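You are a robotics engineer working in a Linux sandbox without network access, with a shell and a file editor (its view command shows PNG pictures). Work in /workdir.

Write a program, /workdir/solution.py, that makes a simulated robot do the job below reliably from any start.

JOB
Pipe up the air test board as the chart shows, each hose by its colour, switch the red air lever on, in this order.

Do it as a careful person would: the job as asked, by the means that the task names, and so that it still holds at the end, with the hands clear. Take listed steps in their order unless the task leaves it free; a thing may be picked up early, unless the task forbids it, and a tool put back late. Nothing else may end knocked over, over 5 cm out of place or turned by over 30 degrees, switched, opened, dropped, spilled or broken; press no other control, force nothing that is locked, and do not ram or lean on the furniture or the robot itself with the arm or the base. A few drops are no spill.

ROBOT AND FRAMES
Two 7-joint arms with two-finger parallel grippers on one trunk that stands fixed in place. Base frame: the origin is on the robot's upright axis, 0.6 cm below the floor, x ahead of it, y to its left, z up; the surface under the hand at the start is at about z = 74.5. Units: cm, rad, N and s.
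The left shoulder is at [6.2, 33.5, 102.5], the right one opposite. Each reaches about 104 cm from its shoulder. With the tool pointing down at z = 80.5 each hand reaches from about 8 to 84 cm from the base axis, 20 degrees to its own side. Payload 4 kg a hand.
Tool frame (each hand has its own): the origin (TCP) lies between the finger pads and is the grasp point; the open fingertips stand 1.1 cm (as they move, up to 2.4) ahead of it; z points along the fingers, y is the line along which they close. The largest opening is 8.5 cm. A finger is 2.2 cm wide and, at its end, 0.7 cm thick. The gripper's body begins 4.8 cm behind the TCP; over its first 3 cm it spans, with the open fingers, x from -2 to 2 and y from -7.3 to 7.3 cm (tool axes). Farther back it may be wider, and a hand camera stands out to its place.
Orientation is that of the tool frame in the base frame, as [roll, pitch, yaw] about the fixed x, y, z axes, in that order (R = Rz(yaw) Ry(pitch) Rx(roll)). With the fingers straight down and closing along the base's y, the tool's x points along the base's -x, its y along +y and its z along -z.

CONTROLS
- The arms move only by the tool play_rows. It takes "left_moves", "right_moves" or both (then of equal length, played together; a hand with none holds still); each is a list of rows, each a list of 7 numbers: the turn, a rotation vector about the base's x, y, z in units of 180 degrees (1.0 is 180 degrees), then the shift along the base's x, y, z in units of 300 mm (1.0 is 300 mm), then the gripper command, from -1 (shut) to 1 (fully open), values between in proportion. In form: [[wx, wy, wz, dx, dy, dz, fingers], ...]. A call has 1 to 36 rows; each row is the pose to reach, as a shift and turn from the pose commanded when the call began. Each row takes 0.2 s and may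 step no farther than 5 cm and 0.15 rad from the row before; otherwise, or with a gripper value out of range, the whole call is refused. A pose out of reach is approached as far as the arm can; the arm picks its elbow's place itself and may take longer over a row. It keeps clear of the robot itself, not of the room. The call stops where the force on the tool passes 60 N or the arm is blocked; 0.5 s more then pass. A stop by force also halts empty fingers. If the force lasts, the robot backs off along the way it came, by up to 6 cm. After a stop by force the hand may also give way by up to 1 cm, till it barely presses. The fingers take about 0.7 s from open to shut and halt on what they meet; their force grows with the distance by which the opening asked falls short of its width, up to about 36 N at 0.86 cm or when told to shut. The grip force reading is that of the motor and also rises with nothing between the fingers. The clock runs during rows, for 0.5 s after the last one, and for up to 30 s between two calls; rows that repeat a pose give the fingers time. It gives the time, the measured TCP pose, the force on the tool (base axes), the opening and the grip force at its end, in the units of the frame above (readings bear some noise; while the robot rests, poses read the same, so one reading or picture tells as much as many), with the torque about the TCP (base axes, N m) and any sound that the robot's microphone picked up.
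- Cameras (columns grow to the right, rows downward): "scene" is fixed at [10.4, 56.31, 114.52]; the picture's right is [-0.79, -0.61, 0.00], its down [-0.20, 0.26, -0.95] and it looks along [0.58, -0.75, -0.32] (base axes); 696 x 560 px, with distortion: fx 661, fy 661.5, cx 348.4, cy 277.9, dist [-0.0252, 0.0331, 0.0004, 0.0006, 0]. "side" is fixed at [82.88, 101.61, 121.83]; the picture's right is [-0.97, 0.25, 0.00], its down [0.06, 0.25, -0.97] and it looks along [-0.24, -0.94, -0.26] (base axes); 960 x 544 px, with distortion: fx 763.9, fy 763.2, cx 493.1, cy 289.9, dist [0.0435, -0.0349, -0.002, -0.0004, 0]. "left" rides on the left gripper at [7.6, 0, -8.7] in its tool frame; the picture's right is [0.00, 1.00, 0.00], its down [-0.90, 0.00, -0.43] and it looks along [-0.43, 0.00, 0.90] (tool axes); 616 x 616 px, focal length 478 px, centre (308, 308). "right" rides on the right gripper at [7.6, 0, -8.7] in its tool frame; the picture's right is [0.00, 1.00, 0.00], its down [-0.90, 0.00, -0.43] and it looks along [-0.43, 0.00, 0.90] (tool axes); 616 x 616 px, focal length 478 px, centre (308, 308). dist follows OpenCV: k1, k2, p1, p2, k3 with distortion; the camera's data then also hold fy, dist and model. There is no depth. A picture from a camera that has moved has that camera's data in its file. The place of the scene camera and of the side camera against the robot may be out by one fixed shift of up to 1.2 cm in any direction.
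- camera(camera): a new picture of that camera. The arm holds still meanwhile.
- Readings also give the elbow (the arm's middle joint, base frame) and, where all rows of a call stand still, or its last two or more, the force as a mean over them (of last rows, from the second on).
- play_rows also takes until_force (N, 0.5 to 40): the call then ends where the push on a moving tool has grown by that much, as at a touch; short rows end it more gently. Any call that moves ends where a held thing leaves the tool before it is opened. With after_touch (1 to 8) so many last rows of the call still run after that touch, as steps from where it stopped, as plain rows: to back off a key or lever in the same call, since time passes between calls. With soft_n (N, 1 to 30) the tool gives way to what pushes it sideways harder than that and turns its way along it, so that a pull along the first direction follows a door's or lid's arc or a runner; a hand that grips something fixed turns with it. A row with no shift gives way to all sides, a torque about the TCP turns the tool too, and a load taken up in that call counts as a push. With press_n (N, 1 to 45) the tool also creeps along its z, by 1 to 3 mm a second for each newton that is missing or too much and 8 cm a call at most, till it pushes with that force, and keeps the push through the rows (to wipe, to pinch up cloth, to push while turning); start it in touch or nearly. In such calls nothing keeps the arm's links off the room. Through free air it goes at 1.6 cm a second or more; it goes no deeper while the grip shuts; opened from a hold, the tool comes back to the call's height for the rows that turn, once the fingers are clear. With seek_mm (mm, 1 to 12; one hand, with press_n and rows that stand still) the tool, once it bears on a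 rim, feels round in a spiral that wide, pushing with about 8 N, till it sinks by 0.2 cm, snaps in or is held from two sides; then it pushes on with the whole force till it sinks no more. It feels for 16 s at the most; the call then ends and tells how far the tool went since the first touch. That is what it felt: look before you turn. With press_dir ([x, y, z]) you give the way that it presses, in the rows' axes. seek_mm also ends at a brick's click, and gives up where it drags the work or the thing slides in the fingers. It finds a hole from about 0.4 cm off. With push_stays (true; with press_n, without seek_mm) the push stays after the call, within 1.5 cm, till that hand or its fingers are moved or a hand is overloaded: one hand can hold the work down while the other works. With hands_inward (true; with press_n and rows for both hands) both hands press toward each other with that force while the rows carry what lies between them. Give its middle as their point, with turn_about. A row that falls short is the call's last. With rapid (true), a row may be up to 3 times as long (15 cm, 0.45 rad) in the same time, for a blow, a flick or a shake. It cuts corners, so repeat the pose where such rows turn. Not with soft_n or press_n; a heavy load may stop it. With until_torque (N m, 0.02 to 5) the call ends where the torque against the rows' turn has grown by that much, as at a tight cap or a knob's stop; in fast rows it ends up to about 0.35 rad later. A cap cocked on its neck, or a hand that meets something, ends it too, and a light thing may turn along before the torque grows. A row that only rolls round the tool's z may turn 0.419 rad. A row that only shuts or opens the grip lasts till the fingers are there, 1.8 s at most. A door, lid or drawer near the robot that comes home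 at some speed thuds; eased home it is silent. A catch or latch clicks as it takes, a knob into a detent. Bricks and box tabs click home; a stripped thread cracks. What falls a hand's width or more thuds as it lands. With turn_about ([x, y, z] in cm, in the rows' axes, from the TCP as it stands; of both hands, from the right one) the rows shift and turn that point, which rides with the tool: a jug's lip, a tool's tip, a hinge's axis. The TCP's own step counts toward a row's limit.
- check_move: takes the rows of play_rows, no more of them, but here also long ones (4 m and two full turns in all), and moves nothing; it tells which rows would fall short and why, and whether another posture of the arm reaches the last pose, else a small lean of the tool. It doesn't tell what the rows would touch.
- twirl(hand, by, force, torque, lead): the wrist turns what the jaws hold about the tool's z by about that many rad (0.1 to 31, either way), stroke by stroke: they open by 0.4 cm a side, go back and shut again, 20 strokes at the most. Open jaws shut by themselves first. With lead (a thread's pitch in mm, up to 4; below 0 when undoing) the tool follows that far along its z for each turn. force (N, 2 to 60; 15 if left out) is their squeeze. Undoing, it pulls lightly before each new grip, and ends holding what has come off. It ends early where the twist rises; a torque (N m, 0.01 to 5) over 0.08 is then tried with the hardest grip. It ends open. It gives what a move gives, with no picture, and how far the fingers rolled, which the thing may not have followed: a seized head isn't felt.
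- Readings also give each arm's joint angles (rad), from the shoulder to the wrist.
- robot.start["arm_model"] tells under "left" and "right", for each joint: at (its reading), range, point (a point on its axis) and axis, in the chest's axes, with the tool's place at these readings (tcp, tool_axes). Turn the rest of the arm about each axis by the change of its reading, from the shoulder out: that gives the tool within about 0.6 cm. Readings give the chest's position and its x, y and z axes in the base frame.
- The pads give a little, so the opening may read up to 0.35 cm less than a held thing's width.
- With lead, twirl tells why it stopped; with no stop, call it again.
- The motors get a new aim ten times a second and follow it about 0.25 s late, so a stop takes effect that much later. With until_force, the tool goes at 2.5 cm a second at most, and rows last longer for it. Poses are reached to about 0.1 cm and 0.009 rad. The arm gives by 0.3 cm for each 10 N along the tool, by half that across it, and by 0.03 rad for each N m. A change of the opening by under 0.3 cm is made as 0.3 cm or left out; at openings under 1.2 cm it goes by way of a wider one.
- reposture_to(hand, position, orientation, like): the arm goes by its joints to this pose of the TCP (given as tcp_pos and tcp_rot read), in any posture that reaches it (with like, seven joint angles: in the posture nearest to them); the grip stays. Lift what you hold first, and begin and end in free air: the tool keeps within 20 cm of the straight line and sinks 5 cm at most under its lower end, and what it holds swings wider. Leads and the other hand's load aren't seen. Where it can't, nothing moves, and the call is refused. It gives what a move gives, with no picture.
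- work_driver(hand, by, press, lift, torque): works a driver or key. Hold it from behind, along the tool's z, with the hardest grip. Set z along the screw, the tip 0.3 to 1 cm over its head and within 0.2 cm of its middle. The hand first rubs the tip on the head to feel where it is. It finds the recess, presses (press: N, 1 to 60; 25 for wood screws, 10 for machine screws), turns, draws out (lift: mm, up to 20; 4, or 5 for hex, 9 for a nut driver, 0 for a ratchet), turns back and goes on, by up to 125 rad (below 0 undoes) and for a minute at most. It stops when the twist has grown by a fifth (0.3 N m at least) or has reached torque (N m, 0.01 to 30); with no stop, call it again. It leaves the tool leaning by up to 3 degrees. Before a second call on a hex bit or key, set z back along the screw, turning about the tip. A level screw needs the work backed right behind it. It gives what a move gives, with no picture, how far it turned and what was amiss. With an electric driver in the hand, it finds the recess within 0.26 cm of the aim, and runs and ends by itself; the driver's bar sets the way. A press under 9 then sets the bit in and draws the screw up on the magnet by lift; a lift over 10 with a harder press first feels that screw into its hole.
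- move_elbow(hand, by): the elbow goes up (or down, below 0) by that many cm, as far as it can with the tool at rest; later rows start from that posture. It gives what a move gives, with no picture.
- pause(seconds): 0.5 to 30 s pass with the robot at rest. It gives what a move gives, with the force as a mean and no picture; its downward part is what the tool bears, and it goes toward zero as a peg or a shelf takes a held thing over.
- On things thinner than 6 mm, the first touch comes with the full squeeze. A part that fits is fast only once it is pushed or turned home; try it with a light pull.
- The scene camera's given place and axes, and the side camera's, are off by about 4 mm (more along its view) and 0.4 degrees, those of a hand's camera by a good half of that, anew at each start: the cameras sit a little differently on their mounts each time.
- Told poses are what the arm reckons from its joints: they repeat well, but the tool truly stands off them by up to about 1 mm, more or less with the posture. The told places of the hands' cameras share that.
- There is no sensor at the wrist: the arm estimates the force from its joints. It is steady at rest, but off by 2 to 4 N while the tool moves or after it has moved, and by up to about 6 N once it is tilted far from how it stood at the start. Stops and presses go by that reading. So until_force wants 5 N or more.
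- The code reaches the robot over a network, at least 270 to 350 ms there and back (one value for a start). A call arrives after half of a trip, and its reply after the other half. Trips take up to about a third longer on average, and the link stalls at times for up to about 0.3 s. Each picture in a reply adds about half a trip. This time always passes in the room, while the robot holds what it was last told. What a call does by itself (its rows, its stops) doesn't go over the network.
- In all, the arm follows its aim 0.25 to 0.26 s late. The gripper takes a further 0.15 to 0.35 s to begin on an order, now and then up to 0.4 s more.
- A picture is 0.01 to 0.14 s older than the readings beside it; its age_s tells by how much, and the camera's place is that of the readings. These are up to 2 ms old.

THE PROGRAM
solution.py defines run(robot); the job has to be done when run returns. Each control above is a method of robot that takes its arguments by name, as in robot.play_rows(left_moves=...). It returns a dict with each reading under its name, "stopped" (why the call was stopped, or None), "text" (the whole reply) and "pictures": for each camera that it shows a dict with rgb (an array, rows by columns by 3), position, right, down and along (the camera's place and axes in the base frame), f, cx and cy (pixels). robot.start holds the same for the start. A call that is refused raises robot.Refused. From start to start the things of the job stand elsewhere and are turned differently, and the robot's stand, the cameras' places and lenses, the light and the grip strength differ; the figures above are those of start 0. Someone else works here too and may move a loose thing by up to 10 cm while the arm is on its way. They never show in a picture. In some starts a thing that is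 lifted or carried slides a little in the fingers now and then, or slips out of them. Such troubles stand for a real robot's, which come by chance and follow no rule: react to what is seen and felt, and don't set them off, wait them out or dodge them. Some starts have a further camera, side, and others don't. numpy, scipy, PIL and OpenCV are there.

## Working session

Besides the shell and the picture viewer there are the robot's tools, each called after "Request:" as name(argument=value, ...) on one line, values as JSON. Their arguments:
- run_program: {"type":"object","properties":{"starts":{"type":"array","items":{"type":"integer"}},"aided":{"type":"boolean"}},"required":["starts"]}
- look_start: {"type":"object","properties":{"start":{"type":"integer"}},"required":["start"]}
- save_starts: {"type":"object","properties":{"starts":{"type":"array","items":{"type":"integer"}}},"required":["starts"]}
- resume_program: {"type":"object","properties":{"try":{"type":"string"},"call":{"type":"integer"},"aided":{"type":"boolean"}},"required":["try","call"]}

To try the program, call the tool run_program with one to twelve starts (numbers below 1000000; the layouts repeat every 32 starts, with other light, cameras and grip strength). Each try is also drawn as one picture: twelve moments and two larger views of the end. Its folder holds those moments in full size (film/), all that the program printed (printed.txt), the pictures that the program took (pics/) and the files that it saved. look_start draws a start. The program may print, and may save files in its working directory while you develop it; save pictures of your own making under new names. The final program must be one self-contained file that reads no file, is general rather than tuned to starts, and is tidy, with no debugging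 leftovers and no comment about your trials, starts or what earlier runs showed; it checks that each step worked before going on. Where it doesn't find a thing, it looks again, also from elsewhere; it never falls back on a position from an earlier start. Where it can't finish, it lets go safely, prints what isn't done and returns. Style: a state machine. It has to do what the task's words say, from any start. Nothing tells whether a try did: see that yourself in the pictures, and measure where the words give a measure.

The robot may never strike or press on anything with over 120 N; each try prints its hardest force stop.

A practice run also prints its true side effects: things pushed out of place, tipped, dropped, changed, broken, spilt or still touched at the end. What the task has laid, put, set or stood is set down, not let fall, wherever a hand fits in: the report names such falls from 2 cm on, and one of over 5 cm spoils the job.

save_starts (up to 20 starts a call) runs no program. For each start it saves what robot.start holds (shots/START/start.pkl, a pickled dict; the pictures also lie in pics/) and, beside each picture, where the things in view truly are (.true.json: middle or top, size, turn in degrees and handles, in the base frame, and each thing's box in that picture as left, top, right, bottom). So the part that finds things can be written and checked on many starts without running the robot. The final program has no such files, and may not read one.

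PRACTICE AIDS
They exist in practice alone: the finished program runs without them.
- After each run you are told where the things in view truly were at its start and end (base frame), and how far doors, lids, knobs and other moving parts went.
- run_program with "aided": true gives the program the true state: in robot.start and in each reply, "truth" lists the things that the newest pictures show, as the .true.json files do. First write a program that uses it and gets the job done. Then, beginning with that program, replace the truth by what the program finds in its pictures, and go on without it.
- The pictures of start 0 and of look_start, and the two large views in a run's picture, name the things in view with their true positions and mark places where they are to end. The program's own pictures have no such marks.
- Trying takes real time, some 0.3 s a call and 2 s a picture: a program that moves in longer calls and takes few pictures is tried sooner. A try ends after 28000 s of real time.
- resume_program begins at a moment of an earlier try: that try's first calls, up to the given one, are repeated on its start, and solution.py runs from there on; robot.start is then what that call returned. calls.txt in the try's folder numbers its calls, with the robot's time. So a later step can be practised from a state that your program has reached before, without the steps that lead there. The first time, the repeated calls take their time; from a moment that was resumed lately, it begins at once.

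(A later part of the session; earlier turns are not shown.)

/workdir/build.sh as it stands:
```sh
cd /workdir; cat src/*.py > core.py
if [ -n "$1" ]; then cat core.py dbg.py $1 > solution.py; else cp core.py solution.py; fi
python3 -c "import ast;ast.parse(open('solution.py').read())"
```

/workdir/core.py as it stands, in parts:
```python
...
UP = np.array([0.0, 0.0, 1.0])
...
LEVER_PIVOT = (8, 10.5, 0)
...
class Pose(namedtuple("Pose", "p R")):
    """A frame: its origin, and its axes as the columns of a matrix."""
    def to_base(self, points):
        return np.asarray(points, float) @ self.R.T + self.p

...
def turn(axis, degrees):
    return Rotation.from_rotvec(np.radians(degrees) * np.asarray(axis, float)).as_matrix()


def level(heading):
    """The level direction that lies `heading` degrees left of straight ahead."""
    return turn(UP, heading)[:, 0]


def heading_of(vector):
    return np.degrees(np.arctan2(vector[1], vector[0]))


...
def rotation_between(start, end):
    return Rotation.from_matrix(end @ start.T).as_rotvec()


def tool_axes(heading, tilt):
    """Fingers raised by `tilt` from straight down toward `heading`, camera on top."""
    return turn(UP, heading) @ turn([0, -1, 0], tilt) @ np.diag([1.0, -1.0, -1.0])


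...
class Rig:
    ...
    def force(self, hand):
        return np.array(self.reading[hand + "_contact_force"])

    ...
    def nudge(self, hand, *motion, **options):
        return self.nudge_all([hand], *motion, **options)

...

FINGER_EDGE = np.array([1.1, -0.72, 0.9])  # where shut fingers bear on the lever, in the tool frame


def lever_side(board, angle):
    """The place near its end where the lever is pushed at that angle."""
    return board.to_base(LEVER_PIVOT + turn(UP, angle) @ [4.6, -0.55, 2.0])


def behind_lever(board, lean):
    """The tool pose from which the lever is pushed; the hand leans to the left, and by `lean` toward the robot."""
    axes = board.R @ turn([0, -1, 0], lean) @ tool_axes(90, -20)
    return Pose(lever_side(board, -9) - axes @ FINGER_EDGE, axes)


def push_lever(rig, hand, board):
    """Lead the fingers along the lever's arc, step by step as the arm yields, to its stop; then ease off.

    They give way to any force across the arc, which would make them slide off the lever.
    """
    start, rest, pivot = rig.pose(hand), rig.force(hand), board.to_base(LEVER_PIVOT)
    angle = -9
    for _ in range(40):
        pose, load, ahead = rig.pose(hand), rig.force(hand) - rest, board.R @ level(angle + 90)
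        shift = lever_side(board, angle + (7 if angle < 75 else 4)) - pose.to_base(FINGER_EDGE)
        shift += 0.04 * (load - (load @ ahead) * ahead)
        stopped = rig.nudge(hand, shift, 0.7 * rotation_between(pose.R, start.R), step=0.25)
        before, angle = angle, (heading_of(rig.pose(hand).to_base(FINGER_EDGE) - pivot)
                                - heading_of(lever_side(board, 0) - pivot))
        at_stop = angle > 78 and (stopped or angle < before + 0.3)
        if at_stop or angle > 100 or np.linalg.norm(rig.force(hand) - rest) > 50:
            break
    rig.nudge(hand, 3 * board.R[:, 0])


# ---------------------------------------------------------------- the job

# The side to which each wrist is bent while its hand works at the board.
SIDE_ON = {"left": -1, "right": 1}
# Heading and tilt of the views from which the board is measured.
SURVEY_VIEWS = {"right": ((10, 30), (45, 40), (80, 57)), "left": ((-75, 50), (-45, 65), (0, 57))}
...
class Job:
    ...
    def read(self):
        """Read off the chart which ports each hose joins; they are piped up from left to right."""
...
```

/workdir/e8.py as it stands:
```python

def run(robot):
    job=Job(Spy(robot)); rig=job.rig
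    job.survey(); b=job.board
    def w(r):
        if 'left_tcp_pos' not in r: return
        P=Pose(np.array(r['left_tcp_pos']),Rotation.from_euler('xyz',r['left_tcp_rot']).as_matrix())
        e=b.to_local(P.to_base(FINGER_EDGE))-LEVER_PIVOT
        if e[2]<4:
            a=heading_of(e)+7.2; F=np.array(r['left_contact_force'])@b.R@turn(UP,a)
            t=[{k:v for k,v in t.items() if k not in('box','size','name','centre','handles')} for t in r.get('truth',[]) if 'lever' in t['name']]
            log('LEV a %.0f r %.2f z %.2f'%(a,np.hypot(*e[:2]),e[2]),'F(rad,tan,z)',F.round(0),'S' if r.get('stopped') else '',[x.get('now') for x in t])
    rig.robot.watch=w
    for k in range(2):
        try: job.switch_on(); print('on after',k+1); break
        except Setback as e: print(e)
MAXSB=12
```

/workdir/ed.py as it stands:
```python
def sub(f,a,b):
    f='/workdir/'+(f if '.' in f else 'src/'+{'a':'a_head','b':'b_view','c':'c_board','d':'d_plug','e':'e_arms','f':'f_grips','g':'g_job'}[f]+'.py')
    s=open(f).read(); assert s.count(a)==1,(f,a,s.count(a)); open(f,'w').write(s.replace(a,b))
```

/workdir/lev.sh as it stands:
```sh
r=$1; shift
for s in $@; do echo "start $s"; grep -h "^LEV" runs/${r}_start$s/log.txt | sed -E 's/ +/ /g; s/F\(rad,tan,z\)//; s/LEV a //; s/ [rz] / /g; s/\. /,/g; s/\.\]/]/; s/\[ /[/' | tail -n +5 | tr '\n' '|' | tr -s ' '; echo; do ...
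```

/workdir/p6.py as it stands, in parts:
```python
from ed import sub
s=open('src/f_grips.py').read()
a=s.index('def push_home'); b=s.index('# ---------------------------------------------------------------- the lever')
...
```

```bash
cd /workdir && grep -H "lever_angle" runs/026_*/log.txt runs/019_*/log.txt runs/018_*/log.txt | sed -E 's/runs.([0-9]+)_start([0-9]+).*lever ([0-9]+\.[0-9]).*/\1:\2=\3/' | tr '\n' ' '; python3 - <<'EOF'
s=open('src/f_grips.py').read()
i=s.index('FINGER_EDGE = ')
s=s[:i]+'''FINGER_EDGE = np.array([1.1, -0.72, 0.9])  # where shut fingers bear on the lever, in the tool frame
# Radius and last angle of two strokes: the fingers' edge pushes the lever's side, then their flat pushes its tip.
STROKES = ((4.6, 60), (5.7, 100))


def lever_side(board, radius, angle):
    """A place on the side from which the lever is pushed, when it stands at that angle."""
    return board.to_base(LEVER_PIVOT + turn(UP, angle) @ [radius, -0.55, 2.0])


def behind_lever(board, lean):
    """The tool pose from which the lever is pushed; the hand leans to the left, and by `lean` toward the robot."""
    axes = board.R @ turn([0, -1, 0], lean) @ tool_axes(90, -20)
    return Pose(lever_side(board, STROKES[0][0], -9) - axes @ FINGER_EDGE, axes)


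def push_lever(rig, hand, board, axes, radius, end):
    """Lead the fingers along an arc, step by step as the arm yields, to `end` or the lever's stop; then ease off.

    They give way to any force across the arc, which would make them slide off the lever.
    """
    def reached():
        edge, pivot = rig.pose(hand).to_base(FINGER_EDGE), board.to_base(LEVER_PIVOT)
        return heading_of(edge - pivot) - heading_of(lever_side(board, radius, 0) - pivot)

    rest = rig.force(hand)
    for _ in range(30):
        pose, load, angle = rig.pose(hand), rig.force(hand) - rest, reached()
        ahead = board.R @ level(angle + 90)
        shift = lever_side(board, radius, angle + (7 if angle < 60 else 4)) - pose.to_base(FINGER_EDGE)
        shift += 0.04 * (load - (load @ ahead) * ahead)
        stopped = rig.nudge(hand, shift, 0.7 * rotation_between(pose.R, axes), step=0.25)
        at_stop = reached() > 78 and (stopped or reached() < angle + 0.3)
        if at_stop or reached() > end or np.linalg.norm(rig.force(hand) - rest) > 50:
            break
    rig.nudge(hand, -3 * ahead + UP)


'''
open('src/f_grips.py','w').write(s)
from ed import sub
sub('g','''        push_lever(rig, hand, board)
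''','''        for radius, end in STROKES:
            push_lever(rig, hand, board, behind.R, radius, end)
''')
EOF
sh build.sh e8.py; awk 'length>120' core.py; sed -i 's/tail -n +5/tail -n +13/' lev.sh
```

```text
019:1=90.0 019:19=88.0 019:28=90.4 019:29=88.1 019:30=89.4 019:31=86.9 019:34=88.5 019:35=88.5 019:38=91.5 019:4=87.5 019:50=90.3 019:51=90.1 
```

Request:
run_program(starts=[128,130,18,23,15], aided=true)

```text
start 128: the program ran to its end; ended at 129 s after 53 calls; force stops 0; side effects: none; picture: runs/027_start128/film.png
truly, at the start (base frame, cm): yellow hose middle [66.0, 4.0, 73.7]; yellow hose plug middle [57.0, 6.8, 74.0], turned -90.0 degrees; yellow hose plug middle [57.0, 1.2, 74.0], turned -90.0 degrees; blue hose middle [53.2, 11.3, 74.0]; blue hose plug middle [44.6, 14.2, 74.0], turned -96.0 degrees; blue hose plug middle [44.0, 8.7, 74.0], turned -96.0 degrees; green hose middle [61.4, 13.7, 73.7]; green hose plug middle [53.5, 18.6, 74.0], turned -105.0 degrees; green hose plug middle [52.0, 13.2, 74.0], turned -105.0 degrees; red hose middle [70.4, -40.5, 73.7]; red hose plug middle [61.0, -39.8, 74.0], turned -77.0 degrees; red hose plug middle [62.3, -45.3, 74.0], turned -77.0 degrees; black hose middle [61.9, -56.1, 73.7]; black hose plug middle [55.0, -49.7, 74.0], turned -116.0 degrees; black hose plug middle [52.6, -54.7, 74.0], turned -116.0 degrees; red air lever middle [63.8, -8.2, 79.3], turned to 0.0 degrees (shut 0.0, open 90.0)
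truly, at the end (base frame, cm): yellow hose middle [66.0, 4.0, 73.7]; yellow hose plug middle [57.0, 6.8, 74.0], turned -90.0 degrees; yellow hose plug middle [57.0, 1.2, 74.0], turned -90.0 degrees; blue hose middle [53.2, 11.3, 74.0]; blue hose plug middle [44.6, 14.2, 74.0], turned -96.0 degrees; blue hose plug middle [44.0, 8.7, 74.0], turned -96.0 degrees; green hose middle [61.4, 13.7, 73.7]; green hose plug middle [53.5, 18.6, 74.0], turned -105.0 degrees; green hose plug middle [52.0, 13.2, 74.0], turned -105.0 degrees; red hose middle [70.4, -40.5, 73.7]; red hose plug middle [61.0, -39.8, 74.0], turned -77.0 degrees; red hose plug middle [62.3, -45.3, 74.0], turned -77.0 degrees; black hose middle [61.9, -56.1, 73.7]; black hose plug middle [55.0, -49.7, 74.0], turned -116.0 degrees; black hose plug middle [52.6, -54.7, 74.0], turned -116.0 degrees; red air lever middle [62.2, -6.3, 79.3], turned to 90.0 degrees (shut 0.0, open 90.0)
truly, parts that move: red air lever turns from 0 (shut) to 90 (open) degrees: 0 at the start, 0 to 90 on the way, 90 at the end
on after 1

start 130: the program ran to its end; ended at 129 s after 53 calls; force stops 0; side effects: none; picture: runs/027_start130/film.png
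truly, at the start (base frame, cm): yellow hose middle [60.7, 10.9, 76.0]; yellow hose plug middle [51.8, 12.2, 75.1], turned -86.0 degrees; yellow hose plug middle [52.4, 6.6, 74.9], turned -85.0 degrees; blue hose middle [74.6, 33.7, 74.7]; blue hose plug middle [65.2, 31.8, 75.0], turned -58.0 degrees; blue hose plug middle [69.2, 25.6, 74.9], turned -51.0 degrees; green hose middle [71.2, 36.6, 74.9]; green hose plug middle [63.4, 42.0, 74.9], turned -107.0 degrees; green hose plug middle [61.8, 36.6, 75.0], turned -108.0 degrees; red hose middle [62.6, -21.2, 75.3]; red hose plug middle [53.9, -17.9, 74.9], turned -61.0 degrees; red hose plug middle [56.6, -22.8, 74.9], turned -61.0 degrees; black hose middle [61.8, -27.5, 74.6]; black hose plug middle [53.0, -30.8, 74.9], turned -52.0 degrees; black hose plug middle [56.4, -35.2, 74.9], turned -52.0 degrees; red air lever middle [71.0, 7.3, 80.3], turned to 0.0 degrees (shut 0.0, open 90.0)
truly, at the end (base frame, cm): yellow hose middle [60.7, 10.9, 76.0]; yellow hose plug middle [51.8, 12.2, 75.1], turned -86.0 degrees; yellow hose plug middle [52.4, 6.6, 74.9], turned -85.0 degrees; blue hose middle [74.6, 33.7, 74.7]; blue hose plug middle [65.2, 31.8, 75.0], turned -58.0 degrees; blue hose plug middle [69.2, 25.6, 74.9], turned -51.0 degrees; green hose middle [71.2, 36.6, 74.9]; green hose plug middle [63.4, 42.0, 74.9], turned -107.0 degrees; green hose plug middle [61.8, 36.6, 75.0], turned -108.0 degrees; red hose middle [62.6, -21.2, 75.3]; red hose plug middle [53.9, -17.9, 74.9], turned -61.0 degrees; red hose plug middle [56.6, -22.8, 74.9], turned -61.0 degrees; black hose middle [61.8, -27.5, 74.6]; black hose plug middle [53.0, -30.8, 74.9], turned -52.0 degrees; black hose plug middle [56.4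, -35.2, 74.9], turned -52.0 degrees; red air lever middle [68.9, 8.7, 80.3], turned to 90.0 degrees (shut 0.0, open 90.0)
truly, parts that move: red air lever turns from 0 (shut) to 90 (open) degrees: 0 at the start, 0 to 90 on the way, 90 at the end
on after 1

start 18: the program ran to its end; ended at 123 s after 53 calls; force stops 0; side effects: none; picture: runs/027_start18/film.png
truly, at the start (base frame, cm): yellow hose middle [60.6, 9.6, 74.9]; yellow hose plug middle [52.5, 11.4, 75.2], turned -100.0 degrees; yellow hose plug middle [51.5, 5.9, 75.2], turned -99.0 degrees; blue hose middle [61.8, 21.7, 74.9]; blue hose plug middle [52.4, 21.8, 75.2], turned -73.0 degrees; blue hose plug middle [54.0, 16.4, 75.2], turned -74.0 degrees; green hose middle [83.0, 33.1, 74.9]; green hose plug middle [74.3, 36.5, 75.2], turned -95.0 degrees; green hose plug middle [73.9, 31.0, 75.2], turned -95.0 degrees; red hose middle [60.8, -32.3, 74.9]; red hose plug middle [52.7, -27.4, 75.2], turned -104.0 degrees; red hose plug middle [51.4, -32.9, 75.2], turned -104.0 degrees; black hose middle [63.6, -51.3, 74.9]; black hose plug middle [58.0, -43.8, 75.2], turned -126.0 degrees; black hose plug middle [54.7, -48.4, 75.2], turned -126.0 degrees; red air lever middle [70.6, -0.4, 80.5], turned to 0.0 degrees (shut 0.0, open 90.0)
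truly, at the end (base frame, cm): yellow hose middle [60.6, 9.6, 74.9]; yellow hose plug middle [52.5, 11.4, 75.2], turned -100.0 degrees; yellow hose plug middle [51.5, 5.9, 75.2], turned -99.0 degrees; blue hose middle [61.8, 21.7, 74.9]; blue hose plug middle [52.4, 21.8, 75.2], turned -73.0 degrees; blue hose plug middle [54.0, 16.4, 75.2], turned -74.0 degrees; green hose middle [83.0, 33.1, 74.9]; green hose plug middle [74.3, 36.5, 75.2], turned -95.0 degrees; green hose plug middle [73.9, 31.0, 75.2], turned -95.0 degrees; red hose middle [60.8, -32.3, 74.9]; red hose plug middle [52.7, -27.4, 75.2], turned -104.0 degrees; red hose plug middle [51.4, -32.9, 75.2], turned -104.0 degrees; black hose middle [63.6, -51.3, 74.9]; black hose plug middle [58.0, -43.8, 75.2], turned -126.0 degrees; black hose plug middle [54.7, -48.4, 75.2], turned -126.0 degrees; red air lever middle [69.2, 1.6, 80.5], turned to 90.0 degrees (shut 0.0, open 90.0)
truly, parts that move: red air lever turns from 0 (shut) to 90 (open) degrees: 0 at the start, 0 to 90 on the way, 90 at the end
on after 1

start 23: the program ran to its end; ended at 127 s after 54 calls; force stops 0; side effects: none; picture: runs/027_start23/film.png
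truly, at the start (base frame, cm): yellow hose middle [56.6, -3.5, 79.4]; yellow hose plug middle [50.3, -0.3, 75.2], turned -94.0 degrees; yellow hose plug middle [49.9, -5.9, 75.2], turned -94.0 degrees; blue hose middle [78.1, 16.8, 74.9]; blue hose plug middle [69.8, 21.2, 75.2], turned -101.0 degrees; blue hose plug middle [68.8, 15.7, 75.2], turned -101.0 degrees; green hose middle [57.8, 25.0, 74.9]; green hose plug middle [50.4, 30.8, 75.2], turned -111.0 degrees; green hose plug middle [48.4, 25.6, 75.2], turned -111.0 degrees; red hose middle [55.9, -34.4, 74.9]; red hose plug middle [47.0, -30.8, 75.2], turned -96.0 degrees; red hose plug middle [46.9, -36.3, 75.2], turned -97.0 degrees; black hose middle [64.5, -57.3, 74.9]; black hose plug middle [60.4, -48.9, 75.2], turned -137.0 degrees; black hose plug middle [56.3, -52.7, 75.2], turned -137.0 degrees; red air lever middle [68.2, -5.0, 80.5], turned to 0.0 degrees (shut 0.0, open 90.0)
truly, at the end (base frame, cm): yellow hose middle [56.6, -3.5, 79.4]; yellow hose plug middle [50.3, -0.3, 75.2], turned -94.0 degrees; yellow hose plug middle [49.9, -5.9, 75.2], turned -94.0 degrees; blue hose middle [78.1, 16.8, 74.9]; blue hose plug middle [69.8, 21.2, 75.2], turned -101.0 degrees; blue hose plug middle [68.8, 15.7, 75.2], turned -101.0 degrees; green hose middle [57.8, 25.0, 74.9]; green hose plug middle [50.4, 30.8, 75.2], turned -111.0 degrees; green hose plug middle [48.4, 25.6, 75.2], turned -111.0 degrees; red hose middle [55.9, -34.4, 74.9]; red hose plug middle [47.0, -30.8, 75.2], turned -96.0 degrees; red hose plug middle [46.9, -36.3, 75.2], turned -97.0 degrees; black hose middle [64.5, -57.3, 74.9]; black hose plug middle [60.4, -48.9, 75.2], turned -137.0 degrees; black hose plug middle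 [56.3, -52.7, 75.2], turned -137.0 degrees; red air lever middle [66.8, -3.0, 80.5], turned to 90.0 degrees (shut 0.0, open 90.0)
truly, parts that move: red air lever turns from 0 (shut) to 90 (open) degrees: 0 at the start, 0 to 90 on the way, 90 at the end
on after 1

start 15: the program ran to its end; ended at 122 s after 49 calls; force stops 0; side effects: none; picture: runs/027_start15/film.png
truly, at the start (base frame, cm): yellow hose middle [50.8, 18.1, 75.7]; yellow hose plug middle [42.0, 15.2, 75.0], turned -55.0 degrees; yellow hose plug middle [45.2, 10.7, 75.0], turned -55.0 degrees; blue hose middle [55.3, 25.4, 74.7]; blue hose plug middle [46.2, 27.9, 75.0], turned -88.0 degrees; blue hose plug middle [46.4, 22.3, 75.0], turned -88.0 degrees; green hose middle [55.6, 48.0, 74.7]; green hose plug middle [46.4, 45.9, 75.0], turned -60.0 degrees; green hose plug middle [49.3, 41.0, 75.0], turned -60.0 degrees; red hose middle [54.1, -17.8, 74.7]; red hose plug middle [47.3, -11.3, 75.0], turned -118.0 degrees; red hose plug middle [44.7, -16.2, 75.0], turned -118.0 degrees; black hose middle [60.2, -27.6, 74.7]; black hose plug middle [53.0, -21.5, 75.0], turned -113.0 degrees; black hose plug middle [50.8, -26.7, 75.0], turned -113.0 degrees; red air lever middle [65.2, 14.3, 80.4], turned to 0.0 degrees (shut 0.0, open 90.0)
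truly, at the end (base frame, cm): yellow hose middle [50.8, 18.1, 75.7]; yellow hose plug middle [42.0, 15.2, 75.0], turned -55.0 degrees; yellow hose plug middle [45.2, 10.7, 75.0], turned -55.0 degrees; blue hose middle [55.3, 25.4, 74.7]; blue hose plug middle [46.2, 27.9, 75.0], turned -88.0 degrees; blue hose plug middle [46.4, 22.3, 75.0], turned -88.0 degrees; green hose middle [55.6, 48.0, 74.7]; green hose plug middle [46.4, 45.9, 75.0], turned -60.0 degrees; green hose plug middle [49.3, 41.0, 75.0], turned -60.0 degrees; red hose middle [54.1, -17.8, 74.7]; red hose plug middle [47.3, -11.3, 75.0], turned -118.0 degrees; red hose plug middle [44.7, -16.2, 75.0], turned -118.0 degrees; black hose middle [60.2, -27.6, 74.7]; black hose plug middle [53.0, -21.5, 75.0], turned -113.0 degrees; black hose plug middle [50.8, -26.7, 75.0], turned -113.0 degrees; red air lever middle [63.3, 16.0, 80.4], turned to 90.0 degrees (shut 0.0, open 90.0)
truly, parts that move: red air lever turns from 0 (shut) to 90 (open) degrees: 0 at the start, 0 to 90 on the way, 90 at the end
on after 1
```

```bash
cd /workdir && sh build.sh; sh lev.sh 027 128 130 18 23 15
```

```text
start 128
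39 4.55 2.14 [-10,-31,3] [40.4]|46 4.57 2.14 [-9,-31,4] [48.0]|54 4.61 2.16 [-10,-30,4] [56.6]|60 4.58 2.15 [-11,-30,4] [63.8]|67 4.56 2.14 [-11,-29,6] [71.3]|54 5.45 1.86 [0,-0,1] [71.3]|60 5.69 2.02 [-2,-2,0] [71.3]|67 5.64 1.97 [-2,-1,0] [71.3]|68 5.69 1.91 [-2,-6,-1] [71.3]|69 5.72 1.94 [-3,-13,-3] [71.4]|69 5.72 1.94 [-4,-22,-4] [71.4]|71 5.71 1.92 [-4,-24,-3] [73.5]|75 5.70 1.93 [-4,-24,-3] [77.7]|78 5.66 1.95 [-5,-24,-1] [81.7]|82 5.66 1.96 [-6,-25,0] [85.5]|85 5.61 1.93 [-6,-25,0] [89.0]|86 5.62 1.92 [-8,-30,-1] [89.7]|86 5.62 1.93 [-6,-31,-1] [89.9]|77 5.45 2.43 [-1,-0,0] [90.0]|
start 130
43 4.67 2.23 [-8,-30,4] [45.2]|50 4.67 2.23 [-8,-30,3] [53.4]|57 4.67 2.22 [-8,-31,4] [61.5]|64 4.65 2.22 [-9,-30,5] [69.3]|50 5.22 1.87 [-0,1,-1] [69.5]|57 5.71 2.00 [0,1,-2] [69.5]|64 5.71 2.03 [-0,-0,-2] [69.5]|66 5.71 1.93 [-0,-5,-2] [69.5]|66 5.71 1.95 [-2,-13,-5] [69.5]|66 5.72 1.96 [-3,-21,-6] [69.6]|68 5.70 1.94 [-3,-23,-5] [72.3]|72 5.65 1.93 [-4,-23,-3] [76.3]|77 5.65 1.93 [-5,-23,-3] [81.0]|80 5.61 1.95 [-6,-23,-3] [84.5]|83 5.58 1.96 [-6,-23,-4] [88.4]|84 5.58 1.96 [-8,-27,-4] [89.6]|85 5.58 1.96 [-7,-30,-4] [90.0]|85 5.58 1.97 [-6,-29,-3] [90.0]|77 5.62 2.39 [-0,1,-3] [90.0]|
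start 18
37 4.65 2.14 [-4,-33,1] [38.1]|45 4.67 2.19 [-5,-33,2] [47.3]|52 4.70 2.18 [-9,-32,3] [55.6]|61 4.68 2.22 [-8,-33,4] [64.3]|50 5.59 2.03 [-1,-1,-0] [64.4]|57 5.74 1.99 [1,-2,-1] [64.4]|62 5.79 2.04 [-0,-5,-2] [64.4]|62 5.81 2.08 [-0,-11,-2] [64.4]|62 5.78 2.13 [1,-19,-3] [64.5]|63 5.78 2.12 [1,-25,-2] [65.2]|66 5.79 2.10 [-2,-25,0] [68.5]|71 5.79 2.10 [-4,-25,1] [73.4]|74 5.79 2.11 [-4,-26,2] [77.2]|78 5.77 2.10 [-4,-26,4] [81.7]|83 5.74 2.10 [-6,-27,1] [86.3]|85 5.72 2.12 [-6,-27,2] [89.3]|86 5.72 2.11 [-7,-34,-0] [90.0]|86 5.73 2.11 [-7,-34,1] [90.0]|78 5.80 2.02 [-0,-0,-1] [90.0]|
start 23
36 4.63 2.19 [-8,-33,3] [36.6]|44 4.67 2.19 [-8,-31,5] [45.9]|52 4.70 2.21 [-9,-31,3] [54.5]|58 4.70 2.27 [-9,-31,6] [62.2]|66 4.70 2.24 [-8,-31,6] [70.9]|55 5.37 1.83 [1,-0,-0] [71.1]|62 5.75 1.85 [-1,-1,1] [71.1]|66 5.71 2.18 [-0,-1,1] [71.1]|68 5.69 2.12 [0,-3,0] [71.1]|68 5.69 2.11 [0,-11,-0] [71.1]|68 5.69 2.12 [1,-19,-1] [71.1]|69 5.70 2.13 [-1,-25,-2] [72.3]|73 5.67 2.15 [-2,-25,-0] [75.9]|75 5.65 2.16 [-3,-25,2] [79.3]|80 5.62 2.14 [-5,-26,2] [84.2]|83 5.60 2.16 [-6,-26,3] [87.7]|85 5.61 2.14 [-7,-31,1] [89.3]|85 5.62 2.17 [-7,-32,0] [90.0]|85 5.62 2.17 [-7,-32,0] [90.0]|79 5.82 1.97 [0,0,2] [90.0]|
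start 15
62 4.62 2.10 [-4,-11,2] [67.2]|37 5.34 2.66 [1,1,1] [67.3]|45 5.72 2.04 [1,0,2] [67.3]|52 5.72 2.00 [0,1,2] [67.3]|59 5.69 2.06 [2,2,0] [67.3]|65 5.76 2.02 [2,0,1] [67.3]|65 5.76 1.99 [1,-7,-1] [67.3]|69 5.75 1.98 [1,-8,0] [71.8]|73 5.73 2.00 [-0,-8,0] [76.1]|77 5.72 1.98 [-0,-9,0] [80.8]|81 5.67 1.99 [-2,-8,0] [84.8]|85 5.65 1.99 [-2,-8,0] [89.1]|85 5.64 1.98 [-3,-12,-0] [90.0]|86 5.64 2.00 [-4,-19,-3] [90.0]|67 6.12 2.91 [1,2,-0] [90.0]|
```

```bash
cd /workdir && sh build.sh && rm -rf src_v6 && cp -r src src_v6 && md5sum solution.py && awk 'length>120' solution.py; grep -c -i "truth\|pickle\|open(\|Spy" solution.py
```

```text
ddf79c4be685ea01b2346e4cecb71aa9  solution.py
0
```

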